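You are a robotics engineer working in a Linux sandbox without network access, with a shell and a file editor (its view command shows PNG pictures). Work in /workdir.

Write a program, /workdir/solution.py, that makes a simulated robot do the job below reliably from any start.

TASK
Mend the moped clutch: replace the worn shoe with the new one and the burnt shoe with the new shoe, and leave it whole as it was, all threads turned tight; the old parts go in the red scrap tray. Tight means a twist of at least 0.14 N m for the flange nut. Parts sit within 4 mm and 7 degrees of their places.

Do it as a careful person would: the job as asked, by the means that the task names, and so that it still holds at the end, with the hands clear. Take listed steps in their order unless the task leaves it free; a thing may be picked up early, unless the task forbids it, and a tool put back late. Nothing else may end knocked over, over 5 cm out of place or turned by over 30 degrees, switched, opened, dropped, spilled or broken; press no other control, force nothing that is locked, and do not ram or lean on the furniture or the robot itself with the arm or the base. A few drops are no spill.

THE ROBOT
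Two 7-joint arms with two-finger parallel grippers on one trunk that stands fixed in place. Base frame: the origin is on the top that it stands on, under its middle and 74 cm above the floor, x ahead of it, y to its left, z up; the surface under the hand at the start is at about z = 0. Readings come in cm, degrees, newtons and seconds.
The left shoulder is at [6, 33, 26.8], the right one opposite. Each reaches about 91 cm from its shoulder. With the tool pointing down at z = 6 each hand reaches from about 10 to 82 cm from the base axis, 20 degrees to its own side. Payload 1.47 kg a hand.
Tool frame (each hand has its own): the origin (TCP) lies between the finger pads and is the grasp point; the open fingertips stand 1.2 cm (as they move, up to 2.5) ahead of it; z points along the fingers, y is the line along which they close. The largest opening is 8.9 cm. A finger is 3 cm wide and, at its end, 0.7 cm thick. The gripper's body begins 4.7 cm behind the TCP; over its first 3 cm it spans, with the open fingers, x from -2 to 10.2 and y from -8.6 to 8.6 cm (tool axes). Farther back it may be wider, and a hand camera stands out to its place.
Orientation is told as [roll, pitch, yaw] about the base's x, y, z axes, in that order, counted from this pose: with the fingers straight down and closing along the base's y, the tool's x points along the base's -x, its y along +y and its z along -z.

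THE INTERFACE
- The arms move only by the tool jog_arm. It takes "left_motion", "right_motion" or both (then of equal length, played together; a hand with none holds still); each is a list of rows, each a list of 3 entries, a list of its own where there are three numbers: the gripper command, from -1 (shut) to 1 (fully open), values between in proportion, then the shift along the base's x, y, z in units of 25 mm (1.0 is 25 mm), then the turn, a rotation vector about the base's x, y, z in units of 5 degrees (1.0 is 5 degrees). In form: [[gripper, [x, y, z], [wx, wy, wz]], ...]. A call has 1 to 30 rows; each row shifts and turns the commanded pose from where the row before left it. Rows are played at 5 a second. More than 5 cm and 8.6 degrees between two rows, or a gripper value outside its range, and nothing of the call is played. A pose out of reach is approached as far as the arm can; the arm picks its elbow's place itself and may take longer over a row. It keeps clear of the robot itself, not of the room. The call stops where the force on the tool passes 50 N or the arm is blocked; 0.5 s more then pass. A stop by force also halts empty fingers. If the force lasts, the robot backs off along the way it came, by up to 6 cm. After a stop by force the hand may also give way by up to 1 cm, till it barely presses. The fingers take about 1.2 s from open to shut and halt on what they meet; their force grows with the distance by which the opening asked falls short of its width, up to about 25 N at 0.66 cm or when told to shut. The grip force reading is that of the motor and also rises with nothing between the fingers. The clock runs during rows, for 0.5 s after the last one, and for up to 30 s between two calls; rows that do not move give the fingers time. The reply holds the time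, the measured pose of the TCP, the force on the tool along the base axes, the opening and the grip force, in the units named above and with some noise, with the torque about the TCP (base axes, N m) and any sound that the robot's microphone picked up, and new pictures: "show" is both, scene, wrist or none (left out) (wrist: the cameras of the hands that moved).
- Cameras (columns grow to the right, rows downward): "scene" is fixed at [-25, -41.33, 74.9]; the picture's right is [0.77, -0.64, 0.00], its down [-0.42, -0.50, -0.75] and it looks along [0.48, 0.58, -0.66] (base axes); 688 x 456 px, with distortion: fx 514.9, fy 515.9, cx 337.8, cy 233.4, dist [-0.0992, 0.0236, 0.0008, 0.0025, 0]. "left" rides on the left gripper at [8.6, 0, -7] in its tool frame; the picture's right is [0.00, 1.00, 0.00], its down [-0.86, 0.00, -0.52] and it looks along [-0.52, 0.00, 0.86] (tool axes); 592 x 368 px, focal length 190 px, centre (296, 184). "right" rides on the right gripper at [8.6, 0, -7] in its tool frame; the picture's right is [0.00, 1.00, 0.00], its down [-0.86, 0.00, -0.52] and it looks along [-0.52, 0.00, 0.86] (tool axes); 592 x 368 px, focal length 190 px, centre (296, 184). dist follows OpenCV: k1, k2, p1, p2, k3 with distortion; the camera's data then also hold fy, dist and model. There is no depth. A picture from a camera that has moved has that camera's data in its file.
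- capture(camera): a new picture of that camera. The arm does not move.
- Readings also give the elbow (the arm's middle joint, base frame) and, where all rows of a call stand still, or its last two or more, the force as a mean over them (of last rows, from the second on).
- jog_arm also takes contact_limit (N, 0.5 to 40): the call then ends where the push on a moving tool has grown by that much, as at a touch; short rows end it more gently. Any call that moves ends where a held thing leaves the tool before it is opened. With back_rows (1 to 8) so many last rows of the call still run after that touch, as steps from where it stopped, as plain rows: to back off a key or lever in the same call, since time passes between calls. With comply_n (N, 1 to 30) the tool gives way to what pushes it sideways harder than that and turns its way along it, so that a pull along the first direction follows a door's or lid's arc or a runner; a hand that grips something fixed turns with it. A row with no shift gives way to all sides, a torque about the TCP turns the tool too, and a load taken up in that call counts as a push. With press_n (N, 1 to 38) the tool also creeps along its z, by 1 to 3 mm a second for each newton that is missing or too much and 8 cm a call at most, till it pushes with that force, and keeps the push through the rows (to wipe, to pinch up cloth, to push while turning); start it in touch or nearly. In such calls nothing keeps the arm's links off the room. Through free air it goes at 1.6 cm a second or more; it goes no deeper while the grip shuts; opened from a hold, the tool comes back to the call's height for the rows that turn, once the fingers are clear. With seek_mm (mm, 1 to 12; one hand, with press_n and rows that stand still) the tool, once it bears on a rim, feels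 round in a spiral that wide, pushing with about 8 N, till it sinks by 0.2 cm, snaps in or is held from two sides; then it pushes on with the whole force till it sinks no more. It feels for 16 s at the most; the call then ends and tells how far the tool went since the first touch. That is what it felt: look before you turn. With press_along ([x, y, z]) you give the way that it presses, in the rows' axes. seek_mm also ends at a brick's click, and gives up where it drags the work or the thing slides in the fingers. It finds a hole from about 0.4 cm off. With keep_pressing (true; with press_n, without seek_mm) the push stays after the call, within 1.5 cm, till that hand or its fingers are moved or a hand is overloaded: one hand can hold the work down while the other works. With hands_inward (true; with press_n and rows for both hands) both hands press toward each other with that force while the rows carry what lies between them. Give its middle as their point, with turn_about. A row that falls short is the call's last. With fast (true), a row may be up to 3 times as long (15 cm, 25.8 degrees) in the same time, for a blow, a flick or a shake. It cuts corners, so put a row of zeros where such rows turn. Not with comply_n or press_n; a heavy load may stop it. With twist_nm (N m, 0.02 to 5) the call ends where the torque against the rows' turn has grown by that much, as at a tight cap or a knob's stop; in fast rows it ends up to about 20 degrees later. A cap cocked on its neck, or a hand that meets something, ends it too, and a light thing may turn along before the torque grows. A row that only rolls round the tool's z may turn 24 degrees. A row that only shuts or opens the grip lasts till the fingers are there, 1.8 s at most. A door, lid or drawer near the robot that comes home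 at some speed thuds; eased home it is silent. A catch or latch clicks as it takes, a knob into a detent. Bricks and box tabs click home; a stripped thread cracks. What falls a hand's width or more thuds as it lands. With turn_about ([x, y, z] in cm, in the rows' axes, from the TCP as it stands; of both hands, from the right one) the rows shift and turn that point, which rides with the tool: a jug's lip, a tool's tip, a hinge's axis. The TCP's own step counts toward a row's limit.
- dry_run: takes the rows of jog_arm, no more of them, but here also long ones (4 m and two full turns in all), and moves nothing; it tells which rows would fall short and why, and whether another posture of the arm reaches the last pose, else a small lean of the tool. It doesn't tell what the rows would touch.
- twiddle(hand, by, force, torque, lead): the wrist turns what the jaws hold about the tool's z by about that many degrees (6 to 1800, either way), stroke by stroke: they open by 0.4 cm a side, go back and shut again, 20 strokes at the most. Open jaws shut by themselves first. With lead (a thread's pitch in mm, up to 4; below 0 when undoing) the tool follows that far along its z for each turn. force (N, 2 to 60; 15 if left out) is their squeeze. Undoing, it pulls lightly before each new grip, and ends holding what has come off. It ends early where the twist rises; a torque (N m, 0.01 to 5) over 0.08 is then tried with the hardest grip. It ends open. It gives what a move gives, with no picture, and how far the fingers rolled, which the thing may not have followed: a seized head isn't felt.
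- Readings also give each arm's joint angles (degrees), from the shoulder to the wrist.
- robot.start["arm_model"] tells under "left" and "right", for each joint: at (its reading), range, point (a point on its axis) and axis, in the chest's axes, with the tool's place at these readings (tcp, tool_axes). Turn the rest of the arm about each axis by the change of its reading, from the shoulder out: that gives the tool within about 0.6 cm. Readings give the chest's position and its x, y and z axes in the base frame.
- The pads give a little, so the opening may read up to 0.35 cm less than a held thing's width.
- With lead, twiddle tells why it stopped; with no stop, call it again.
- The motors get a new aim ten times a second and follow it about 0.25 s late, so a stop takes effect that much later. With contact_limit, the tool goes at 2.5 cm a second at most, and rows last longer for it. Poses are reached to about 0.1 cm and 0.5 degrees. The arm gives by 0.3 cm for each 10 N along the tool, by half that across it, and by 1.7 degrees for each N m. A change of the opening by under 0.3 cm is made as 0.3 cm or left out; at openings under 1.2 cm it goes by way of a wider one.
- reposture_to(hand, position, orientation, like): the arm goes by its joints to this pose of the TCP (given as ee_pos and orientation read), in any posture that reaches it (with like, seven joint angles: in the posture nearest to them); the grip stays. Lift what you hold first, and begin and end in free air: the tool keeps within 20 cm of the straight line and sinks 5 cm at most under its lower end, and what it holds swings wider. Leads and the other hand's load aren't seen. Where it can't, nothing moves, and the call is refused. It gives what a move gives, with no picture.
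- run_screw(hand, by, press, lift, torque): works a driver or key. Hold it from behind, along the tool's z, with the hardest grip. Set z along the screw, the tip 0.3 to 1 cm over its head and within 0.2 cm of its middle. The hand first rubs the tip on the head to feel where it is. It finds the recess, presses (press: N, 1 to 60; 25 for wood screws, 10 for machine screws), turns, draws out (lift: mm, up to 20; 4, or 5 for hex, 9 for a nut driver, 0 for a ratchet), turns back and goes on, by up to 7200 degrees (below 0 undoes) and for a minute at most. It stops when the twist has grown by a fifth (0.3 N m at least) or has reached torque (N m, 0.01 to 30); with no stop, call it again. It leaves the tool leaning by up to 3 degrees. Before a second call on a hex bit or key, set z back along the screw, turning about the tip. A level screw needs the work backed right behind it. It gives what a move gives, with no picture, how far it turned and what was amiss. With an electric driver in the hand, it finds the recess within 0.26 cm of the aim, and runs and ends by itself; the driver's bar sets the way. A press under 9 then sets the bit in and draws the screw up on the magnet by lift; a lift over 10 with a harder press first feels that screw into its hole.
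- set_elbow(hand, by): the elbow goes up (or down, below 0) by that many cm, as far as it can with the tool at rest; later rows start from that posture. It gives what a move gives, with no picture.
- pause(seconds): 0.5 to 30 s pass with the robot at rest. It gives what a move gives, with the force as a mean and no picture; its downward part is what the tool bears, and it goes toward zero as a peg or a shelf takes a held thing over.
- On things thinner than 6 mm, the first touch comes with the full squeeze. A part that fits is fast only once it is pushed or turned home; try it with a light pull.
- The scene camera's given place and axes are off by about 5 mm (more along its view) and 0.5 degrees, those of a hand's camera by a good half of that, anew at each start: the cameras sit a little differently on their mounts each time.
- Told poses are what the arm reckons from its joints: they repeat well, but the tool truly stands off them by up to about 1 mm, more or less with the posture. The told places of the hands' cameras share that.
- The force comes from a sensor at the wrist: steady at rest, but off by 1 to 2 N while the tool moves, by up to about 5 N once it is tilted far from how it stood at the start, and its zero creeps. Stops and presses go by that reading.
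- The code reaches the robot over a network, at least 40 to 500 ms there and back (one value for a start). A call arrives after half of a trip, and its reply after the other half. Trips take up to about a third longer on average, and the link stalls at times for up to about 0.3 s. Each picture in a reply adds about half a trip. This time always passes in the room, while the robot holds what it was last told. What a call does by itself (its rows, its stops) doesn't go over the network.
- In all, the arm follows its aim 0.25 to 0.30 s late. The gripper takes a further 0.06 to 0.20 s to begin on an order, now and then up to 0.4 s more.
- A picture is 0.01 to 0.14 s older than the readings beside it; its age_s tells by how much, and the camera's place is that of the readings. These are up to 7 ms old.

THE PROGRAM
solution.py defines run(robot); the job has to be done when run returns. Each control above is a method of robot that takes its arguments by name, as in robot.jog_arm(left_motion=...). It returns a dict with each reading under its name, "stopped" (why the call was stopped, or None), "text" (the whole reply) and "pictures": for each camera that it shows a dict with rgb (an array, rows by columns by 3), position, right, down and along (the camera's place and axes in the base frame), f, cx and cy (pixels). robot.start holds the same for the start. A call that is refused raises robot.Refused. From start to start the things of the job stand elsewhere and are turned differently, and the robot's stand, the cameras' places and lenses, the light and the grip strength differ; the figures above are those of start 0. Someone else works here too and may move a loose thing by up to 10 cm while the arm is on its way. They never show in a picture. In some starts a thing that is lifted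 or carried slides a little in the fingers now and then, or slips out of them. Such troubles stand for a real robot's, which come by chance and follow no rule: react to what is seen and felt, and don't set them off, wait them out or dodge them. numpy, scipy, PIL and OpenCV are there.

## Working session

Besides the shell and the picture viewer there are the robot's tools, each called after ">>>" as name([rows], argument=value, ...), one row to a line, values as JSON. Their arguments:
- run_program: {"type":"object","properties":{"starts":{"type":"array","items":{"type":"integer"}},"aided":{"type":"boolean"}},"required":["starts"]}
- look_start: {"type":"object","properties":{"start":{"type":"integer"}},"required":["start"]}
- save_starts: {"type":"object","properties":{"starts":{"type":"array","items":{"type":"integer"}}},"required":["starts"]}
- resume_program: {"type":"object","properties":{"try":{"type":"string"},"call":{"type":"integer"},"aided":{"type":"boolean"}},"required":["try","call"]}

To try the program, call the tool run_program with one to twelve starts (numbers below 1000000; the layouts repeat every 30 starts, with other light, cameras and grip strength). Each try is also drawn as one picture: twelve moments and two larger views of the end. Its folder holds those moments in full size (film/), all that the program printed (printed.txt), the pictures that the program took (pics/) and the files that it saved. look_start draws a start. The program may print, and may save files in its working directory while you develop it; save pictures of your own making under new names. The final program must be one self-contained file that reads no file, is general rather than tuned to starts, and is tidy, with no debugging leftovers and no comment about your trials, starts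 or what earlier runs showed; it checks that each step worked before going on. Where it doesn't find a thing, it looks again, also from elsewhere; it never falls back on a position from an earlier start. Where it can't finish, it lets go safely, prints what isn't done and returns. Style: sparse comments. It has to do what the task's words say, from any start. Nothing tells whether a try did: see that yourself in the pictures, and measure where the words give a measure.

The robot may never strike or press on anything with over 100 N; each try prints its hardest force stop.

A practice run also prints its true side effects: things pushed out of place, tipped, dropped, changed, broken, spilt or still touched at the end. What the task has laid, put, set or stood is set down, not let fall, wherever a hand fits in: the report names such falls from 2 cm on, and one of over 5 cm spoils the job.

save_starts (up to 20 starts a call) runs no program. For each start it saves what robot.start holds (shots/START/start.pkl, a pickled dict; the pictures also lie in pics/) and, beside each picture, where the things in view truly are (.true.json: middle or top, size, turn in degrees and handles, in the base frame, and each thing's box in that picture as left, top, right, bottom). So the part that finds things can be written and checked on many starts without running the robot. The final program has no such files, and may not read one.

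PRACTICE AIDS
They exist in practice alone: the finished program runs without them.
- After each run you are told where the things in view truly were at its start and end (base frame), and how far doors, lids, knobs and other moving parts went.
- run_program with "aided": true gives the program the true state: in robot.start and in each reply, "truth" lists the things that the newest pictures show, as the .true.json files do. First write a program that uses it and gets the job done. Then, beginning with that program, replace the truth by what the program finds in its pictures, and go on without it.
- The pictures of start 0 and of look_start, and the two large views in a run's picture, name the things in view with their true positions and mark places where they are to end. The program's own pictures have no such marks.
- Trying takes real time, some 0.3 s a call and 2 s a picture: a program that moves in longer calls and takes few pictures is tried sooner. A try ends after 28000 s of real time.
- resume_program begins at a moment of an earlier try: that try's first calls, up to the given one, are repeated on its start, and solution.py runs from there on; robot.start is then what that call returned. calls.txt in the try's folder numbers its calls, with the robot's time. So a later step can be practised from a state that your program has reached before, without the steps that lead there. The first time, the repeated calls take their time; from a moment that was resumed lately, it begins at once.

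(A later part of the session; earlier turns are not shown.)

```bash
cd /workdir && cat src/d_worker.py
```

```text
# ---------------------------------------------------------------- handling

BENCH = (-8, 56, -40, 50)
AHEAD = pose(z=-3.2)
LOOKOUTS = [tool(26, 18, 30, 0, 31), tool(24, -6, 30, 0, 31), tool(36, -10, 29, 180), tool(36, 12, 29, 180),
            tool(33, 34, 29, 180), tool(28, 22, 29, 90), tool(16, 10, 29, 130), tool(28, -16, 29, 90)]
STEEPEST = 65
LEANS = [DOWN @ spin([roll, pitch, 0]) for roll in range(-65, 66, 13) for pitch in range(-65, 66, 5)]


def righted(shape, grip, opening, most):
    """The pose on the mat, about the origin, that is nearest to upright with the tool leaning by most degrees or less."""
    hands = np.vstack([[grip], LEANS])
    poses = hands @ inv(grip)
    bottom = (poses[:, 2, :3] @ shape.points.T).min(1) + poses[:, 2, 3]
    gap = np.maximum(bottom - (hands[:, 2, :3] @ hand_points(opening).T).min(1) - hands[:, 2, 3], 0)
    lean = np.degrees(np.arccos(np.clip(-hands[:, 2, 2], -1, 1)))
    k = np.argmin(np.arccos(np.clip(poses[:, 2, 2], -1, 1)) + .1 * gap + 9 * (gap > 1.2) + 9 * (lean > most + 1))
    if k == 0 and gap[0] < .2:
        return EYE
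    return pose(*-apply(poses[k], shape.points).mean(0)[:2], gap[k] - bottom[k]) @ poses[k]


class Worker:
    """Looks for parts and moves them with the left arm."""

    def __init__(self, robot):
        self.robot = robot
        self.arm = Arm(robot, 'left')
        self.camera_error = EYE
        self.parts = []
        self.floor = self.plate = self.held_by = None

    @property
    def load(self):
        return next((part for part in self.parts if part.holder is self.arm), None)

    def solids(self, but=()):
        return [solid for part in self.parts if part not in but and part.holder not in but for solid in part.solids]

    def look(self):
        picture = self.robot.capture(camera='left')['pictures']['left']
        return View(picture, self.camera_error, self.arm.pose, self.arm.width)

    # ---- getting about

    def glide(self, goal, end=None):
        arm = self.arm
        self.floor.update(self.solids(but=[arm]))
        with suppress(FellShort):
            for path in Route(arm, self.floor, self.load, goal).paths():
                low = max(T[2, 3] for T in path) < max(30, goal[2, 3], arm.z) + 2
                if low and arm.reaches(path + ([] if end is None else line(goal, end))):
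                    note('   path', len(path), ' '.join('%.0f' % T[2, 3] for T in path) if self.load else '')
                    arm.follow(path)
                    note('   at', fmt(arm.pose), arm.reading('joint angles').round())
                    return True
        return False

    def rise(self, z):
        with suppress(FellShort):
            self.arm.go(at_height(self.arm.aim, max(self.arm.z, z)))

    def straighten(self):
        """Brings the elbow upright again, at the nearest place that is easy for the arm."""
        arm = self.arm
        self.floor.update(self.solids(but=[arm]))
        easy = arm.over(arm.aim, arm.z, np.clip(arm.roll(arm.aim), -130, 130), 24)
        lift = self.floor.lift(easy[None], Route(arm, self.floor, self.load, easy).points, np.array([9]), 3.3)[0]
        easy = raised(easy, max(lift + 2, 0))
        with suppress(FellShort):
            if arm.swivel < 110 and self.glide(easy):
                return arm.reposture(easy)
        self.rise(28)
        arm.reposture(arm.over(self.plate.pose, 30))

    def travel(self, goal, end=None):
        """Goes to goal over everything in the way; False if goal, or end after it, is out of reach."""
        if self.arm.swivel < (65 if self.load else 40) and self.glide(goal, end):
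            return True
        if self.arm.swivel < 15:
            return False
        self.straighten()
        return self.glide(goal, end)

    def must_travel(self, goal):
        if not self.travel(goal):
            raise Mishap('there is no way to a place that the hand has to get to')

    def overviews(self):
        """Pictures of the whole bench from above."""
        arm = self.arm
        self.rise(30)
        if not self.load:
            arm.opening = OPEN
        arm.reposture(LOOKOUTS[0])
        for lookout in LOOKOUTS:
            path = arm.sweep(lookout, 4.5)
            if arm.reaches(path):
                arm.follow(path)
                yield self.look()

    # ---- finding things

    def sightings(self, shape, views, area=BENCH, height=0., cell=.3):
        """Distinct poses at which the views show a shape, the surest first."""
        found = []
        for view in views:
            for score, T in spot(shape, view, area, height, cell):
                hiding = [apply(T, solid) for solid in shape.solids + shape.covers]
                fit = Fit([(shape, EYE)], [view], T, (.5, .5, 0, 0, 0, 6), hiding, (4, 3, 2, 1.5))
                if fit.good:
                    found.append((score * fit.share ** 2, fit.pose))
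        ranked = [T for _, T in sorted(found, key=lambda sighting: -sighting[0])]
        return [T for k, T in enumerate(ranked) if all(apart(T, other) > shape.spacing / 2 for other in ranked[:k])]

    def refit(self, part, views, spread, reaches=(6, 4, 2.5, 1.5)):
        """Corrects the pose of a part that is about where it is thought to be."""
        fit = Fit([(part.shape, EYE)], views, part.pose, spread, self.solids(), reaches)
        note('refit', part.name, fit, part.pose)
        if fit.good:
            part.place(fit.pose, part.holder)
        return fit.good

    def sight_clutch(self):
        """Takes a picture and sets the clutch where it is for the arm's present posture."""
        view = self.look()
        self.refit(self.plate, [view], (.1, .1, .07, 0, 0, .1))
        return view

    def sight_load(self, view):
        """Finds how the held part sits in the fingers."""
        part, pinch = self.load, self.arm.pose @ pose(z=1.7)
        offset = inv(pinch) @ part.pose
        for slide in itertools.product((0, .6, -.6), [0], (0, .5), [0], (0, 10, -10), [0]):
            fit = Fit([(part.shape, offset)], [view], pinch @ nudge(slide), part.shape.play, part.solids,
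                      (10, 7, 4, 2.5, 1.5))
            note('held', part.name, fit, pinch)
            if fit.good:
                part.place(fit.pose @ offset, self.arm)
                return True
        return False

    def recognise(self, part, view, reach):
        """Looks in one picture for a loose part within reach of where it was."""
        shape, was = part.shape, part.pose
        if self.refit(part, [view], (.4, .4, .03, 0, 0, 4)):
            return True
        x, y = was[:2, 3]
        twins = [other.pose for other in self.parts if other.shape is shape and other is not part]
        area = (max(x - reach, BENCH[0]), min(x + reach, BENCH[1]), max(y - reach, BENCH[2]), min(y + reach, BENCH[3]))
        for T in self.sightings(shape, [view], area):
            if all(apart(T, twin) > shape.spacing / 2 for twin in twins):
                part.place(pose(*T[:3, 3], yaw_of(was) + wrap(yaw_of(T) - yaw_of(was), shape.period)))
                note('   moved', part.name, fmt(was), fmt(part.pose))
                return True
        return False

    def search(self, part):
        if not any(self.recognise(part, view, 99) for view in self.overviews()):
            raise Mishap(f'the {part.name} is not to be seen')

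    def circle(self, T, height, rolls, back=0.):
        """Pictures of a place from several sides."""
        stations = (self.arm.over(T, height, roll, 23) @ pose(x=back) for roll in rolls)
        return [self.look() for station in stations if self.travel(station)]

    def evidence(self, part, view):
        """For each of the part's hues, how much each pixel speaks for that hue of the part being there."""
        others = [other for other in self.parts if other is not part]
        known, unknown = view.cover(self.solids(but=[part]) + ROBOT), self.floor.unknown(view)
        bare, images = ~known & ~unknown, []
        for hue in part.shape.hues:
            alike = view.cover([s for other in others if hue in other.shape.hues for s in other.solids] + ROBOT, 2)
            has = cv2.morphologyEx(view.colours[hue], cv2.MORPH_CLOSE, np.ones((4, 4), np.uint8))
            has = np.maximum(has, .8 * bare * (1 - view.colours['mat']))
            sure = np.select([alike, unknown], [.05, .1 if hue == 'plain' else .4], 1)
            images.append(np.where(view.fingers, 0, has * sure - (1 - has) * np.where(bare, 1, .5)).astype(np.float32))
        return images

    def rested(self, shape, T):
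        """A pose near T at which a shape lies still on the bare mat, or T where it leans on something."""
        up = max(shape.rests, key=lambda up: up @ T[2, :3])
        turn = np.degrees(np.cross(T[:3, :3] @ up, [0, 0, 1]))
        middle, body = apply(T, shape.middle), apply(T, shape.points)
        level_pose = pose(*middle) @ spin(turn) @ pose(*-middle) @ T
        level_pose = raised(level_pose, -apply(level_pose, shape.points)[:, 2].min())
        moved = abs(apply(level_pose, shape.points) - body)[:, 2].max()
        return level_pose if moved < (.35 if self.floor.under(body, 1).any() else .8) else T

    def examine(self, part, views, reach):
        """Finds how a fallen part lies within reach of where it is thought to be, and how sure that is."""
        shape = part.shape
        self.floor.update(self.solids(but=[part]))
        evidence, found = [self.evidence(part, view) for view in views], []
        for upright in (True, False):
            guess, score = match_outline(shape, views, evidence, part.pose, reach, self.floor, upright)
            for T in (self.rested(shape, guess @ alike) for alike in shape.lookalikes):
                hiding = self.solids(but=[part]) + [apply(T, solid) for solid in shape.solids]
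                fit = Fit([(shape, EYE)], views, T, (.3, .3, .3, 5, 5, 5), hiding, (4, 3, 2, 1.5))
                T = self.rested(shape, fit.pose) if fit.good else T
                doubtful = fit.share < .6 and abs(T[2, 2]) > .9
                found.append((score + .5 * max(fit.share - .55, 0) * fit.good - .08 * doubtful, score, T))
        _, score, T = max(found, key=lambda option: option[0])
        return T, score

    def locate(self, part):
        """Finds a part that may have fallen anywhere near where it was."""
        part.place(at_height(level(part.pose), 0))
        self.rise(19)
        self.arm.opening = OPEN
        views = self.circle(part.pose, 19, (130, 45, -45, -130))
        T, score = self.examine(part, views, 22) if len(views) > 1 else (None, 0)
        if score < .3:
            far, rival = self.examine(part, list(self.overviews()), 45)
            T, score = (far, rival) if rival > .35 else (T, score)
        if score < .08:
            raise Mishap(f'the {part.name} is not to be seen')
        part.place(T)
        if not part.upright or part.shape is NUT:
            body = apply(part.pose, part.shape.points)
            views = self.circle(pose(*body.mean(0)), max(body[:, 2].max() + 7, 13), (-130, -65, 0, 65, 130), 3)
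            if len(views) > 2:
                part.place(self.examine(part, views, 3)[0])

    # ---- picking up and putting down

    def approach(self, part, grips, rise):
        """Brings the hand to rise before the best of the grips that can be had, and returns that grip, if any."""
        arm, options = self.arm, []
        self.floor.update(self.solids(but=[part, part.holder or part]))
        for grip in grips:
            T = part.pose @ grip.pose
            room = self.floor.room(apply(T, np.vstack([hand_points(grip.opening), hand_points(grip.width)])))
            if room >= 0 and arm.strain(T) < 50:
                options.append((grip.cost + arm.strain(T) + 20 * (grip is not part.grip) + 14 / (room + .25), grip))
        for cost, grip in sorted(options, key=lambda option: option[0])[:30]:
            T, arm.opening = part.pose @ grip.pose, grip.opening
            if self.travel(raised(T @ AHEAD, rise - 3.2), T):
                note('approach', part.name, cost, len(options), grip.width, fmt(T))
                return grip
        return None

    def grasp(self, part, grip):
        """Goes down over the part and shuts the fingers; backs off if it is not between them."""
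        arm, hover, goal = self.arm, self.arm.aim, part.pose @ grip.pose
        above = at_height(goal @ AHEAD, arm.z)
        arm.follow(line(arm.aim, above) + line(above, goal @ AHEAD, .5), contact_limit=5)
        arm.settle(goal @ AHEAD, .07)
        arm.lower(goal, 4, .35)
        offset, short = inv(arm.pose) @ part.pose, arm.z - goal[2, 3]
        if short < .4 and abs(arm.grip(0) - grip.width) < .6 and arm.width > .1:
            arm.held_width, part.holder, part.offset, self.held_by = arm.width, arm, offset, grip
            note('gripped', part.name, arm.width, short, arm.reading('wrist_force'))
            return True
        note('missed', part.name, arm.width, short)
        arm.grip(grip.opening)
        arm.follow(line(arm.aim, arm.aim @ AHEAD, .8) + line(arm.aim @ AHEAD, hover))
        return False

    def odd_grips(self, part):
        """Grips for a part that lies anyhow, those that let it be turned upright being the cheaper."""
        (skin, normals), T = part.shape.skin, part.pose
        middle, skin = skin.mean(0), skin[normals[:, 2] > -.9]
        for (point, axis, width), side, lean, depth, off in itertools.product(
                part.shape.pinches, (1, -1), (0, 15, -15, 28, -28, 45, -45), (1.1, .7, .4), (0, .7, -.7)):
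            x, y, z = side * T[:3, :3] @ axis
            if abs(z) < .65:
                opening = max(width + 1.3, 2.2)
                hand = tool(*apply(T, point), np.degrees(np.arctan2(-x, y))) @ spin([np.degrees(np.arcsin(-z)), 0, 0])
                hand = hand @ spin([0, lean, 0]) @ pose(x=off, z=depth - fingertip(width))
                along, across, ahead = apply(inv(hand) @ T, skin).T
                struck = (abs(along) < 1.6) & (ahead < fingertip(width)) & (abs(abs(across) - opening / 2 - 1) < 1.2)
                if not struck.any() and ahead.min() > -4 and self.floor.room(apply(hand, hand_points(width))) >= 0:
                    grip = inv(T) @ hand
                    cost = .2 * abs(lean) + 35 * abs(z) - 12 * depth + 4 * abs(off) + 2 * norm(middle - point)
                    yield Grip(grip, width, opening, cost + .3 * tilt_of(righted(part.shape, grip, opening, STEEPEST)))

    def drag(self, part):
        """Draws a part that leaves no room for the fingers out into the open, by pressing on it."""
        arm, skin = self.arm, apply(part.pose, part.shape.skin[0])
        top = skin[np.argmax(skin[:, 2] - .5 * norm(skin[:, :2] - skin.mean(0)[:2], axis=1))]
        presses = [Grip(inv(part.pose) @ tool(*top, yaw, lean) @ pose(z=-fingertip(0) - .03 * abs(lean)), 0, 0, abs(lean))
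                   for yaw in range(0, 360, 30) for lean in (0, 15, -15, 30, -30)]
        press = self.approach(part, presses, 5)
        if not press:
            raise Mishap(f'the {part.name} is out of reach')
        goal = part.pose @ press.pose
        moving = np.vstack([skin, apply(goal, hand_points(0))])
        shift = min(ring(3.5), key=lambda shift: self.floor.crowding(moving, shift))
        arm.follow(line(arm.aim, raised(goal, 1.5), .8), contact_limit=4)
        arm.lower(raised(goal, -.8), 2.5)
        arm.play(line(arm.aim, pose(*shift) @ arm.aim, .3), press_n=3, press_along=[0, 0, -1])
        note('dragged', part.name, shift, fmt(goal), fmt(arm.pose), arm.reply['stopped'])
        arm.go(raised(arm.aim, 3), .6)

    def pick(self, part):
        """Picks a loose part up, if possible with its own grip."""
        for _ in range(8):
            grip, was = part.upright and self.approach(part, part.shape.grips, 6.5), part.pose
            if grip and self.recognise(part, self.look(), 13):
                shift, rotation = difference(was @ grip.pose, part.pose @ grip.pose)
                if norm(shift) < 1.2 and norm(rotation) < 10 and self.grasp(part, grip):
                    return
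                continue
            if not grip:
                self.floor.update(self.solids(but=[part]))
                grip = self.approach(part, list(self.odd_grips(part)), 5)
                if not grip:
                    self.drag(part)
                elif self.grasp(part, grip):
                    return self.draw(part)
            self.locate(part)
        raise Mishap(f'the {part.name} could not be picked up')

    def reach_for(self, part, grips, rise):
        """Hovers over a part on the clutch and takes a close look."""
        part.grip = self.approach(part, grips, rise)
        if not part.grip:
            raise Mishap(f'the {part.name} is out of reach')
        self.refit(part, [self.sight_clutch()], (.1, .1, .03, 0, 0, 2), (3, 2, 1.5))

    def draw(self, part):
        """Lifts the held part straight off what it lies on."""
        rise = part.shape.rise + .5 if apart(part.pose, self.plate.pose) < 6 else 2
        if self.arm.follow(line(self.arm.aim, raised(self.arm.aim, rise), .35), contact_limit=20):
            self.release(part, part.pose)
            raise Mishap(f'the {part.name} is stuck')

    def lift_off(self, part):
        for _ in range(3):
            self.reach_for(part, part.shape.grips[:part.shape.seated_grips], 6)
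            if self.grasp(part, part.grip):
                return self.draw(part)
        raise Mishap(f'the {part.name} could not be gripped')

    def fetch(self, part):
        """Gets the part in hand from wherever it is."""
        if part.holder is self.plate:
            self.lift_off(part)
        elif part is not self.load:
            self.pick(part)

    def release(self, part, T, holder=None):
        part.place(T, holder)
        self.arm.grip(self.held_by.opening)
        self.arm.follow(line(self.arm.aim, raised(self.arm.aim @ pose(z=-2.5), .5), .6))

    def let_go(self):
        """After a slip: lowers what may still hang in the fingers, and finds the part."""
        arm, part = self.arm, self.load
        part.place(part.pose)
        width = arm.grip(0)
        if width > .15:
            arm.lower(at_height(arm.aim, 3), 3, .4)
            arm.grip(min(width + 1.5, OPEN))
        self.locate(part)

    def set_down(self, part, place, holder=None):
        """Lowers the held part till it stands; False if it meets something too early."""
        arm, hover = self.arm, self.arm.aim
        goal = place @ inv(part.offset)
        if arm.follow(line(arm.aim, raised(goal, 1.2), .4), contact_limit=4):
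            arm.go(hover)
            return False
        arm.lower(raised(goal, -.8 if tilt_of(place) < 3 else 0), 2.5, .18)
        note('set down', part.name, arm.z - goal[2, 3], fmt(part.pose), fmt(arm.pose))
        self.release(part, pose(*part.pose[:2, 3] - place[:2, 3]) @ place, holder)
        return True

    def carry(self, part, places):
        """Carries the held part over the first of the places that is in reach, and returns that place."""
        within = (T for T in places if self.arm.strain(T @ inv(part.offset)) < 9)
        for place in itertools.islice(within, 16):
            goal = place @ inv(part.offset)
            if self.travel(raised(goal, 3.5), goal):
                return place
        raise Mishap(f'there is no place for the {part.name}')

    def park(self, part):
        """Sets the held part down on free mat, as near to upright as may be, where its own grip can be had."""
        arm, shape, opening, taken = self.arm, part.shape, self.held_by.opening, []
        rest = righted(shape, inv(part.offset), opening, STEEPEST)
        points = np.vstack([shape.points, apply(inv(part.offset), hand_points(opening))])
        own = np.vstack([shape.points, apply(part.grip.pose, hand_points(part.grip.opening))])
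        points = np.vstack([apply(rest, points), own]) + [0, 0, .05]
        for _ in range(4):
            self.floor.update(self.solids(but=[arm]) + taken)
            ranked = []
            for x, y in itertools.product(range(10, 52, 2), range(-36, 44, 2)):
                if 23 < arm.bearing(pose(x, y))[0] < 66 and self.floor.room(np.array([[x, y, 0.]])) == 4:
                    for turn in range(-180, 180, 30):
                        T = pose(x, y, 0, yaw_of(arm.pose) - yaw_of(rest @ inv(part.offset)) + turn)
                        room = self.floor.room(apply(T, points))
                        if room > 0:
                            ranked.append((30 / room + .3 * apart(T, self.plate.pose) + abs(turn) / 90, T))
            ranked = (T for _, T in sorted(ranked, key=lambda option: option[0]))
            place = self.carry(part, (T @ rest for T in ranked if arm.strain(T @ part.grip.pose) < 4))
            if self.set_down(part, place):
                if self.held_by not in shape.grips:
                    self.locate(part)
                elif not part.upright:
                    part.place(at_height(level(part.pose), 0))
                return
            taken += [apply(place, prism(ring(6), 0, 3))]
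        raise Mishap(f'the {part.name} could not be set down')

    def insert(self, part, seat):
        """Lowers the held part onto its seat on the clutch; True if it has gone home."""
        arm, shape = self.arm, part.shape
        self.must_travel(raised(self.plate.pose @ seat @ inv(part.offset), shape.rise + .7))
        for miss in [np.zeros(3)] * 2 + list(ring(.13, n=4)):
            if not self.sight_load(self.sight_clutch()) and miss.any():
                break
            goal = pose(*miss) @ self.plate.pose @ seat @ inv(part.offset)
            arm.settle(raised(goal, shape.rise))
            note('insert', part.name, fmt(goal), fmt(arm.pose))
            arm.lower(raised(goal, -.25), shape.push, .15 if shape.rise < 3 else .25)
            note('   down', arm.z - goal[2, 3], fmt(arm.pose), arm.reading('wrist_force'), arm.reading('moment'))
            if arm.z < goal[2, 3] + shape.home:
                return True
            arm.follow(line(arm.aim, raised(goal, shape.rise + .4), .5))
        return False

    def bring_home(self, part, seat):
        """Ends with the part held on its seat; if the grip is of no use, it is set down and gripped anew."""
        for _ in range(8):
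            self.fetch(part)
            if self.held_by is part.grip and self.insert(part, seat):
                return
            self.park(part)
        raise Mishap(f'the {part.name} does not go into its place')

    def sits(self, part, seat, turn=5.):
        """Checks from two sides that a part lies on its seat, and notes where it is."""
        views = self.circle(self.plate.pose, 16, (45, -45))
        if not views:
            raise Mishap('the clutch is not to be seen')
        self.refit(self.plate, views, (.1, .1, .07, 0, 0, .1))
        seen = self.refit(part, views, (.15, .15, .3, 4, 4, 3))
        error = inv(seat) @ part.offset
        note('sits', part.name, fmt(error))
        if not seen or error[2, 3] > .4 or tilt_of(error) > 5 + 7 * (part.shape is SPRING):
            self.locate(part)
            return False
        part.offset = at_height(level(part.offset), seat[2, 3])
        self.refit(part, views, (.1, .1, .03, 0, 0, 2), (3, 2, 1.5))
        note('     ', part.name, fmt(inv(seat) @ part.offset))
        return apart(seat, part.offset) < .3 and abs(wrap(yaw_of(part.offset) - yaw_of(seat))) < turn
```

```bash
cd /workdir && cat src/e_repair.py; cat src/dev.py; cat mk3.sh; cat xdrill.py; cat dl.sh; cat se.py; cat t9.py; cat ed.py
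```

```text
# ---------------------------------------------------------------- the repair

BELL_SEAT, NUT_SEAT = pose(z=3.56), pose(z=8.6)
SHOE_SEATS = [pose(z=3.5, yaw=yaw) for yaw in (-90, 90)]
SPRING_SEATS = [pose(yaw=yaw) @ pose(y=2.728, z=5.34) for yaw in (-5, 175)]
SWING = 45.
THREAD, PITCH, TORQUE = .85, 1.25, .22


def swung(angle):
    """A shoe's move as it swings out about its pin."""
    return pose(*PIVOT, -angle) @ pose(*-PIVOT)


class Repair(Worker):
    def add(self, name, shape, offset, holder=None):
        self.parts.append(Part(name, shape, offset, holder))
        return self.parts[-1]

    def survey(self):
        right = Arm(self.robot, 'right')
        right.go(at_height(right.aim, 36))
        right.reposture(tool(38, -38, 36, 180))
        self.views = []
        for view in self.overviews():
            self.views.append(view)
            if len(self.views) >= 5:
                plates, trays, shoes = (self.sightings(shape, self.views, cell=.4) for shape in (PLATE, TRAY, SHOE))
                if plates and trays and len(shoes) > 1:
                    break
        else:
            raise Mishap('the clutch, the tray and two new shoes are not all to be seen')
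        self.plate = self.add('clutch', PLATE, pose(*plates[0][:3, 3], wrap(yaw_of(plates[0]), 180)))
        self.tray = self.add('scrap tray', TRAY, trays[0])
        self.new = [self.add('new shoe', SHOE, T) for T in shoes[:2]]
        self.old = [self.add('old shoe', OLD_SHOE, seat, self.plate) for seat in SHOE_SEATS]
        self.springs = [self.add('spring', SPRING, seat, self.plate) for seat in SPRING_SEATS]
        self.bell = self.add('bell', BELL, BELL_SEAT, self.plate)
        self.nut = self.add('nut', NUT, NUT_SEAT, self.plate)
        self.add('carrier', CARRIER, EYE, self.plate)
        self.floor = Floor(self.views, self.solids())

    def calibrate(self):
        """Finds how the hand camera sits on its mount from four sides of the clutch."""
        views = self.circle(self.plate.pose, 17, (135, 45, -45, -135))
        members = [(PLATE, EYE), (BELL, BELL_SEAT), (NUT, NUT_SEAT)]
        fit = views and Fit(members, views, self.plate.pose, (1, 1, 0, 0, 0, 3), self.solids(),
                            (10, 8, 6, 4, 2.5, 1.5, 1.5), (.3,) * 6)
        if len(views) < 3 or not fit.good:
            raise Mishap('the clutch does not look as it should')
        note('calibrated', len(views), fit, self.plate.pose, fit.mount[:3, 3], difference(EYE, fit.mount)[1])
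        self.camera_error = fit.mount
        self.plate.place(fit.pose)
        for view in self.views:
            view.camera = view.camera @ fit.mount
        for part in [self.tray] + self.new:
            self.refit(part, self.views, (.5, .5, 0, 0, 0, 3))

    def undo_nut(self):
        """Unscrews the nut two turns at a time, each from the far side of the wrist's range."""
        arm, nut = self.arm, self.nut
        self.reach_for(nut, sorted(NUT.grips, key=lambda grip: abs(arm.roll(nut.pose @ grip.pose) + 90))[:1], 3.5)
        start = nut.pose @ nut.grip.pose
        arm.settle(raised(start, 2))
        arm.lower(start)
        for turns in range(2, 20, 2):
            stopped = arm.call('twiddle', hand=arm.hand, by=-720, force=30, lead=-PITCH)
            note('twiddle', stopped, fmt(arm.pose), arm.width, arm.reading('joint angles').round())
            if 'come off' in stopped:
                arm.opening, arm.held_width, self.held_by = 0, arm.width, nut.grip
                nut.holder, nut.offset = arm, inv(nut.grip.pose)
                return self.draw(nut)
            arm.follow(arm.sweep(raised(start, min(turns * PITCH / 10, THREAD)), 1))
        raise Mishap('the nut does not come off')

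    def put_aside(self, part):
        if part is self.nut and part.holder is self.plate:
            self.undo_nut()
        for _ in range(6):
            if part.upright:
                return
            self.fetch(part)
            self.park(part)
        raise Mishap(f'the {part.name} does not come to lie upright')

    def tell_shoes_apart(self):
        """Puts the worn shoe first: the burnt one is the darker."""
        self.must_travel(self.arm.over(self.plate.pose, 17))
        view = self.sight_clutch()
        faces = {shoe: apply(shoe.pose, SHOE.face)[None] for shoe in self.old}
        self.old.sort(key=lambda shoe: -np.median(view.sample(view.light, faces[shoe])))
        note('shades', [float(np.median(view.sample(view.light, faces[shoe]))) for shoe in self.old], fmt(self.old[0].pose))
        self.old[0].name, self.old[1].name = 'worn shoe', 'burnt shoe'

    def swing(self, shoe, end):
        """Swings a shoe about its pin to an angle, lifting it a little by its free post."""
        arm = self.arm

        def pinch(angle, side, lift=0.):
            return self.plate.pose @ shoe.seat @ swung(angle) @ tool(*POSTS[1, :2], 4.55 + lift, side)

        def angle():
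            return wrap(yaw_of(shoe.seat) - yaw_of(shoe.offset))

        sides = sorted((156.25, -23.75), key=lambda side: max(arm.strain(pinch(a, side)) for a in (0, SWING)))
        for _ in range(3):
            arm.opening = 2.
            side = next((side for side in sides if self.travel(pinch(angle(), side, 4.5), pinch(end, side))), None)
            if side is None:
                raise Mishap(f'the {shoe.name} is out of reach')
            self.refit(shoe, [self.sight_clutch()], (.1, .1, .1, 2, 2, 3))
            start = angle()
            arm.settle(pinch(start, side, 1.4), .08)
            arm.lower(pinch(start, side))
            done = .25 < arm.grip(0) < .7
            if done:
                path = [pinch(a, side, .3) for a in np.linspace(start, end, 2 + int(abs(end - start) / 3.5))]
                done = not arm.follow(line(arm.aim, path[0], .15) + path, contact_limit=12)
                if done:
                    arm.settle(pinch(end, side, .3), limit=4)
                    arm.lower(pinch(end, side, .08), 5)
                shoe.offset = shoe.seat @ swung(end + wrap(yaw_of(pinch(end, side)) - yaw_of(arm.pose)))
            note('swung', done, start, arm.width, fmt(arm.pose), fmt(pinch(end, side)), arm.reading('wrist_force'))
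            arm.grip(2.)
            arm.follow(line(arm.aim, raised(arm.aim, 2), .6))
            if done:
                return
        raise Mishap(f'the {shoe.name} does not swing on its pin')

    def scrap(self, shoe):
        """Lays the held shoe in the tray, as far back as it goes."""
        grip, opening = inv(shoe.offset), self.held_by.opening
        rest = righted(shoe.shape, grip, opening, 30 if tilt_of(grip @ DOWN) < 30 else 0)
        rest = pose(*-apply(rest, shoe.shape.points).mean(0)[:2]) @ rest
        points = np.vstack([shoe.shape.points, apply(grip, hand_points(opening))])
        for _ in range(5):
            self.floor.update(self.solids(but=[self.arm]))
            ranked = []
            for x, y, yaw in itertools.product(np.arange(-6, 6.1, .5), (-2, -1, 0, 1, 2), range(0, 360, 15)):
                T = self.tray.pose @ pose(x, y, .4, yaw) @ rest
                room = self.floor.room(apply(T, points))
                if room > 0:
                    ranked.append((6 / min(room, 1) - apply(T, shoe.shape.points)[:, 0].min(), T))
            place = self.carry(shoe, (T for _, T in sorted(ranked, key=lambda option: option[0])))
            was, view = self.tray.pose, self.look()
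            if self.held_by in SHOE.grips:
                self.sight_load(view)
            if not self.refit(self.tray, [view], (.4, .4, 0, 0, 0, 3), (14, 9, 6, 4, 2.5, 1.5)):
                self.search(self.tray)
            elif self.set_down(shoe, self.tray.pose @ inv(was) @ place, self.tray):
                return
        raise Mishap(f'the {shoe.name} could not be laid in the tray')

    def remove_shoe(self, k):
        shoe = self.old[k]
        if shoe.holder is self.plate and abs(wrap(yaw_of(shoe.seat) - yaw_of(shoe.offset)) - SWING) > 4:
            self.swing(shoe, SWING)
        if shoe.holder is not self.tray:
            try:
                self.fetch(shoe)
            except Mishap:
                if shoe.holder or (abs(apply(inv(self.tray.pose) @ shoe.pose, shoe.shape.points)) > [9.6, 7.6, 4]).any():
                    raise
                return shoe.place(shoe.pose, self.tray)
            self.scrap(shoe)

    def fit_shoe(self, k):
        shoe = self.new[k]
        shoe.seat, shoe.grip = self.old[k].seat, self.old[k].grip
        for _ in range(4):
            if shoe.holder is not self.plate:
                self.bring_home(shoe, shoe.seat @ swung(SWING))
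                self.release(shoe, shoe.pose, self.plate)
            self.swing(shoe, 0)
            if self.sits(shoe, shoe.seat, 1.3):
                return
        raise Mishap('a new shoe does not sit right')

    def refit_part(self, part, seat):
        for _ in range(4):
            self.bring_home(part, seat)
            self.release(part, self.plate.pose @ seat, self.plate)
            if self.sits(part, seat):
                return
        raise Mishap(f'the {part.name} does not sit right')

    def fit_spring(self, k):
        spring = self.springs[k]
        posts = np.vstack([apply(shoe.offset, POSTS) for shoe in self.new])
        ends = np.array([posts[norm(posts - eye, axis=1).argmin()] for eye in apply(spring.seat, SPRING.eyes)])
        x, y, _ = ends[0] - ends[1]
        note('span', np.hypot(x, y))
        self.refit_part(spring, pose(*ends.mean(0)[:2], spring.seat[2, 3], np.degrees(np.arctan2(y, x))))

    def tighten_nut(self):
        """Screws the nut down from the start of its thread; True if it has come to be tight on the bell."""
        arm, nut, start = self.arm, self.nut, self.arm.aim
        arm.held_width = 0
        for _ in range(8):
            stopped = arm.call('twiddle', hand=arm.hand, by=720, force=30, lead=PITCH, torque=TORQUE)
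            note('twiddle', stopped, fmt(arm.pose), arm.width, arm.reading('joint angles').round())
            arm.opening, gap = nut.grip.opening, arm.z - (self.plate.pose @ nut.seat @ inv(nut.offset))[2, 3]
            if stopped or gap < -.3:
                break
            arm.follow(arm.sweep(at_height(start, arm.z), 1))
        note('gap', gap)
        self.release(nut, at_height(level(nut.pose), nut.seat[2, 3] + max(gap, 0)), self.plate)
        return 'torque asked for' in stopped and gap < .3

    def fit_nut(self):
        arm, nut = self.arm, self.nut
        starts = [raised(nut.seat, THREAD) @ pose(yaw=yaw) for yaw in range(0, 360, 60)]
        for _ in range(3):
            if nut.holder is self.plate:
                self.undo_nut()
            self.bring_home(nut, min(starts, key=lambda T: abs(arm.roll(self.plate.pose @ T @ nut.grip.pose) - 90)))
            if self.tighten_nut():
                return
        raise Mishap('the nut is not tight')

    def steps(self):
        yield 'finding the parts', self.survey
        yield 'measuring the clutch', self.calibrate
        for part in [self.nut, self.bell] + self.springs:
            yield f'taking the {part.name} off', partial(self.put_aside, part)
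        yield 'telling the old shoes apart', self.tell_shoes_apart
        for k, old in enumerate(self.old):
            yield f'scrapping the {old.name}', partial(self.remove_shoe, k)
            yield f'fitting a new shoe for the {old.name}', partial(self.fit_shoe, k)
        for k in (0, 1):
            yield 'hooking a spring on', partial(self.fit_spring, k)
        yield 'putting the bell on', partial(self.refit_part, self.bell, BELL_SEAT)
        yield 'tightening the nut', self.fit_nut

    def persist(self, step):
        """Does a step; goes on with it after a slip, and tries once more after another mishap."""
        slips, retries = 6, 1
        while True:
            try:
                return step()
            except Dropped:
                note('DROPPED', self.load.name, fmt(self.load.pose), self.arm.width)
                slips -= 1
                self.let_go()
                if not slips:
                    raise
            except Mishap as mishap:
                note('MISHAP', repr(mishap))
                retries -= 1
                if retries < 0 or not self.floor:
                    raise
                self.rise(16)

    def withdraw(self):
        if self.load:
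            self.park(self.load)
        self.rise(24)


import builtins, pickle, base64, traceback, time, zlib
LOG = open('log.txt', 'w')
CALLS = [0]
CLOCK = [0.]
TRUTH = {}
def fmt(T):
    lean = difference(level(T) @ (DOWN if T[2, 2] < 0 else np.eye(4)), T)[1]
    return '(%.2f %.2f %.2f y%.1f t%.1f,%.1f)' % (*T[:3, 3], yaw_of(T), lean[0], lean[1])
def note(*a):
    out, a = [], list(a)
    while a:
        x = a.pop(0)
        if isinstance(x, Fit):
            T = a.pop(0); s, r = difference(T, x.pose)
            if T[2, 2] < 0: s, r = T[:3, :3].T @ s, T[:3, :3].T @ r
            x = '%s n%d %.2f d%s r%s' % ('ok' if x.good else 'BAD', x.count, x.share, s.round(2), r.round(1))
        elif isinstance(x, np.ndarray): x = x.round(2)
        elif isinstance(x, float): x = round(x, 2)
        elif isinstance(x, str): x = x.replace('\n', ' | ')
        out.append(x)
    builtins.print('[%d %.0f]' % (CALLS[0], CLOCK[0]), *out, file=LOG, flush=True)
class Spy:
    def __init__(self, robot): self.r = robot; self.start = robot.start; self.Refused = robot.Refused
    def __getattr__(self, name):
        def call(**k):
            CALLS[0] += 1
            job = JOB[0]
            if name == 'jog_arm' and SLIP and job.load and job.arm.held_width and 'contact_limit' not in k and len(k['left_motion']) > 7 and SLIPS.get(id(job.load), 0) < SLIP[0] and RNG.random() < SLIP[1]:
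                n = RNG.integers(1, min(len(k['left_motion']), SLIP[2])); SLIPS[id(job.load)] = SLIPS.get(id(job.load), 0) + 1
                rows = k['left_motion'][:n + 3]
                for row in rows[n:]: row[0] = min(1., 2 * (job.arm.width + .8) / OPEN - 1)
                self.r.jog_arm(left_motion=rows); k = dict(left_motion=[[-1, [0, 0, 0], [0, 0, 0]]] * 2); CALLS[0] += 1
                note('INJECT', job.load.name, int(n))
            reply = getattr(self.r, name)(**k)
            CLOCK[0] = reply.get('t', CLOCK[0])
            if name == 'capture' and k['camera'] == 'left':
                arm = JOB[0].arm
                pickle.dump((reply['pictures']['left'], arm.pose, arm.width, JOB[0].camera_error, [(p.name, type(p.shape).__name__, p.pose, getattr(p.holder, 'name', 'arm' if p.holder else None)) for p in JOB[0].parts], reply.get('truth')), open('c%03d.pkl' % CALLS[0], 'wb'))
                TRUTH['t'] = reply.get('truth')
            if name == 'dry_run' and 'fall short' in reply['text']: note('   short:', reply['text'].split('(row')[1][:70].replace('\n', ' '))
            if name == 'jog_arm' and reply['stopped'] and 'contact_limit' not in k: note('   STOP', reply['stopped'][:70], reply['left_ee_pos'], reply['left_width'])
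            if name != 'capture' and name != 'dry_run' and 'sound' in reply['text'].lower(): note('   SOUND', [l for l in reply['text'].split('\n') if 'sound' in l.lower()])
            return reply
        return call
_examine = Worker.examine
def examine(self, part, views, reach):
    pickle.dump(dict(views=[(v.rgb.astype(np.uint8), v.camera, v.focal, v.centre, v.fingers) for v in views], reach=reach, k=self.parts.index(part), hills=self.floor.hills.astype(np.float16), truth=TRUTH.get('t'),
                     parts=[(p.name, type(p.shape).__name__, p.pose) for p in self.parts]), open('e%03d.pkl' % CALLS[0], 'wb'))
    T, ok = _examine(self, part, views, reach)
    mid = apply(T, (part.shape.points.min(0) + part.shape.points.max(0)) / 2)
    true = [t for t in TRUTH.get('t') or [] if part.name in t['name'] and 'centre' in t]
    true = min(true, key=lambda t: norm(mid - t['centre'])) if true else None
    note('   found', part.name, ok, mid, 'yaw %.0f tilt %.0f' % (yaw_of(T), tilt_of(T)), 'TRUE', true and (true['centre'], true['yaw'], true.get('tilt')))
    return T, ok
Worker.examine = examine
JOB = [None]
SLIP, SLIPS, RNG = None, {}, np.random.default_rng()
SHAPES = dict(CARRIER=CARRIER, PLATE=PLATE, TRAY=TRAY, SHOE=SHOE, OLD_SHOE=OLD_SHOE, SPRING=SPRING, NUT=NUT, BELL=BELL)
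def save(job, k):
    P = job.parts
    def ref(v):
        if isinstance(v, Part): return ('part', P.index(v))
        if isinstance(v, list) and v and isinstance(v[0], Part): return ('parts', [P.index(p) for p in v])
        return ('plain', v)
    d = dict(step=k, calls=CALLS[0], start={n: job.robot.start[n] for n in ('arm_model', 'chest position', 'chest axes')},
             arm={n: v for n, v in vars(job.arm).items() if n in ('aim', 'opening', 'held_width')},
             hills=job.floor.hills.astype(np.float16),
             parts=[(p.name, [n for n, s in SHAPES.items() if s is p.shape][0], p.offset, p.seat,
                     None if p.grip is None else p.shape.grips.index(p.grip),
                     'arm' if p.holder is job.arm else P.index(p.holder) if p.holder else None) for p in P],
             rest={n: ref(v) for n, v in vars(job).items() if n not in ('robot', 'arm', 'parts', 'floor', 'views', 'held_by')})
    open('state%02d.txt' % k, 'w').write('%d\n%s' % (CALLS[0], base64.b64encode(zlib.compress(pickle.dumps(d))).decode()))
def restore(robot, text):
    d = pickle.loads(zlib.decompress(base64.b64decode(text)))
    CALLS[0] = d['calls']
    robot.start = {**robot.pause(seconds=.5), **d['start']}
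    job = Repair(robot); vars(job.arm).update(d['arm'])
    for name, shape, offset, seat, grip, _ in d['parts']:
        p = job.add(name, SHAPES[shape], offset); p.seat = seat; p.grip = None if grip is None else p.shape.grips[grip]
    for p, row in zip(job.parts, d['parts']): p.holder = job.arm if row[5] == 'arm' else None if row[5] is None else job.parts[row[5]]
    for n, (kind, v) in d['rest'].items(): setattr(job, n, job.parts[v] if kind == 'part' else [job.parts[i] for i in v] if kind == 'parts' else v)
    job.camera_error = getattr(job, 'mount', job.camera_error)
    job.floor = Floor.__new__(Floor); job.floor.hills = d['hills'].astype(np.float32); job.floor.update(job.solids())
    return job, d['step'] + 1
def run(robot):
    robot = Spy(robot); t0 = time.time()
    job, first = restore(robot, STATE) if STATE else (Repair(robot), 0)
    JOB[0] = job
    try:
        for k, (name, step) in enumerate(job.steps()):
            if first <= k <= LAST:
                note('=====', k, name, 'real %.0f' % (time.time() - t0))
                job.persist(step); save(job, k)
        job.withdraw(); note('END', 'real %.0f' % (time.time() - t0)); print('END')
    except Exception as e:
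        note('FAILED', repr(e), [(f.name, f.lineno) for f in traceback.extract_tb(e.__traceback__)]); print('FAILED', repr(e))
#!/bin/bash
# usage: mk3.sh last [run_folder state_number]
cd /workdir; cat src/a_arm.py src/b_vision.py src/c_bench.py src/d_worker.py src/e_repair.py src/dev.py > solution.py
echo "LAST = $1" >> solution.py
if [ -n "$2" ]; then f=runs/$2/state$(printf %02d $3).txt; echo "STATE = '$(tail -1 $f)'" >> solution.py; echo "resume $2 at call $(head -1 $f)"; else echo "STATE = None" >> solution.py; fi
python -c "import ast;ast.parse(open('/workdir/solution.py').read())"; python -m pyflakes solution.py 2>/dev/null
exit 0

def truth_of(job, part):
    mid = apply(part.pose, (part.shape.points.min(0) + part.shape.points.max(0)) / 2)
    true = [t for t in TRUTH.get('t') or [] if part.name in t['name'] and 'centre' in t and all(norm(apply(p.pose, p.shape.middle) - t['centre']) > 2 for p in job.parts if p.shape is part.shape and p is not part)]
    true = min(true, key=lambda t: norm(mid - t['centre'])) if true else None
    return true and (true['centre'], true['yaw'], true.get('tilt'))
def run(robot):
    robot = Spy(robot); t0 = time.time()
    job = JOB[0] = Repair(robot); arm = job.arm
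    for k, (name, step) in enumerate(job.steps()):
        if k <= 7: job.persist(step)
    job.new[0].grip, job.new[0].seat = job.old[0].grip, job.old[0].seat @ swung(SWING)
    parts = dict(nut=[job.nut], bell=[job.bell], spring=job.springs[:1], shoe=job.new[:1])
    pool = [p for n in DRILL for p in parts[n]]
    def drop(part):
        job.fetch(part)
        while job.held_by is not part.grip:
            job.park(part); job.fetch(part)
        goal = raised(job.plate.pose @ part.seat @ inv(part.offset), part.shape.rise + .7 + THREAD * (part is job.nut))
        job.must_travel(goal) if RNG.random() < 2 else None
        job.floor.update(job.solids(but=[arm]))
        away = at_height(pose(*polar(15, RNG.uniform(-20, 110))) @ goal, goal[2, 3] - part.seat[2, 3] - part.shape.rise + 3)
        path = next(Route(arm, job.floor, part, away).paths())
        path = [T for T in path[:int(RNG.uniform(.15, .8) * len(path)) + 1] if apart(T @ part.offset, job.plate.pose) < 12]
        if arm.reaches(path): arm.follow(path)
        note('===== DRILL', part.name, fmt(inv(job.plate.pose) @ part.pose))
        part.place(part.pose); arm.grip(arm.width + 1.2); arm.follow([arm.aim] * 5)
    while time.time() - t0 < REAL and pool:
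        part = pool[RNG.integers(len(pool))]
        try:
            job.persist(partial(drop, part)); t1 = CLOCK[0]
            job.locate(part)
            first = (round(tilt_of(part.pose)), float(round(part.pose[2, 3], 1)))
            job.persist(partial(job.put_aside, part))
            job.persist(partial(job.fetch, part)); job.persist(partial(job.put_aside, part))
            job.circle(part.pose, 15, (0,))
            note('RESULT', part.name, first, 'ok', truth_of(job, part), round(CLOCK[0] - t1))
        except Exception as e:
            note('FAILED', repr(e), [(f.name, f.lineno) for f in traceback.extract_tb(e.__traceback__)][1:])
            note('RESULT', part.name, repr(e)); pool = [p for p in pool if p is not part]
            try:
                if job.load: job.load.place(at_height(job.load.pose, 0))
                arm.grip(min(arm.width + 2, OPEN)); job.rise(22); job.circle(job.plate.pose, 24, (0,)); true = truth_of(job, part)
                if not true or norm(true[0][:2] - job.plate.pose[:2, 3]) < 9: break
                part.place(pose(*true[0][:2], 0, true[1]) @ pose(*-part.shape.middle[:2]))
            except Exception as e:
                note('GIVEN UP', repr(e)); break
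    note('END')
#!/bin/bash
# dl.sh log from_call to_call [max lines]
awk -v a=$2 -v b=$3 '{n=substr($1,2)+0} n>=a && n<=b' runs/$1/log.txt | grep "DRILL\|found\|approach\|gripped\|missed\|set down\|dragged\|FAILED\|DROPPED\|STOP\|examine\|rival" | sed 's/np.float64//; s/ d\[.*//; s/  */ /g' | cut -c1-170 | head -${4:-24}
# se.py run_start/eNNN:view ...  crops round the true place
exec(open('/workdir/elib.py').read())
ims=[]
for a in sys.argv[1:]:
    f,k=a.split(':'); job,part,views,d=load_e('runs/%s.pkl'%f); v=views[int(k)]
    true=[t for t in d['truth'] or [] if part.name in t['name'] and 'centre' in t]
    c=min(true,key=lambda t:norm(part.pose[:3,3]-t['centre']))['centre'] if true else part.pose[:3,3]
    x,y=v.project(np.array(c,float)); w=75
    im=cv2.getRectSubPix(v.rgb[:,:,::-1].astype(np.uint8),(2*w,2*w),(float(x),float(y))); im=cv2.resize(im,None,fx=2,fy=2,interpolation=cv2.INTER_CUBIC); im=(255*(im/255.)**.75).astype(np.uint8)
    cv2.putText(im,a[-12:],(4,14),0,.5,(0,255,255),1); ims.append(im)
while len(ims)%4: ims.append(ims[0]*0)
cv2.imwrite('/workdir/v/m.png',np.vstack([np.hstack(ims[k:k+4]) for k in range(0,len(ims),4)]))
exec(open('/workdir/elib.py').read())
L=[]
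def note(*a): L.append('%.2f|%.2f|%.0f'%a[1:])
for f in sys.argv[1:]:
    job,part,views,d=load_e('runs/'+f+'.pkl'); t=time.time(); L.clear(); T,s=job.examine(part,views,d['reach'])
    mid = apply(T, (part.shape.points.min(0) + part.shape.points.max(0)) / 2)
    true=[t for t in d['truth'] or [] if part.name in t['name'] and 'centre' in t]; true=min(true,key=lambda t:norm(mid-t['centre'])) if true else None
    print(f[-12:],part.name,' '.join(sorted(set(L),key=lambda s:-float(s.split('|')[1]))[:4]),mid.round(1),'y%.0f t%.0f'%(yaw_of(T),tilt_of(T)),'TRUE',true and (true['centre'],true['yaw'],true.get('tilt')),'%.0fs'%(time.time()-t))
def sub(f,a,b):
    s=open(f).read(); assert s.count(a)==1,(f,a,s.count(a)); open(f,'w').write(s.replace(a,b))
def between(f,a,b,new):
    s=open(f).read(); i=s.index(a); j=s.index(b,i); open(f,'w').write(s[:i]+new+s[j:])
A,B,C,D,E=['/workdir/src/%s.py'%n for n in ('a_arm','b_vision','c_bench','d_worker','e_repair')]
```

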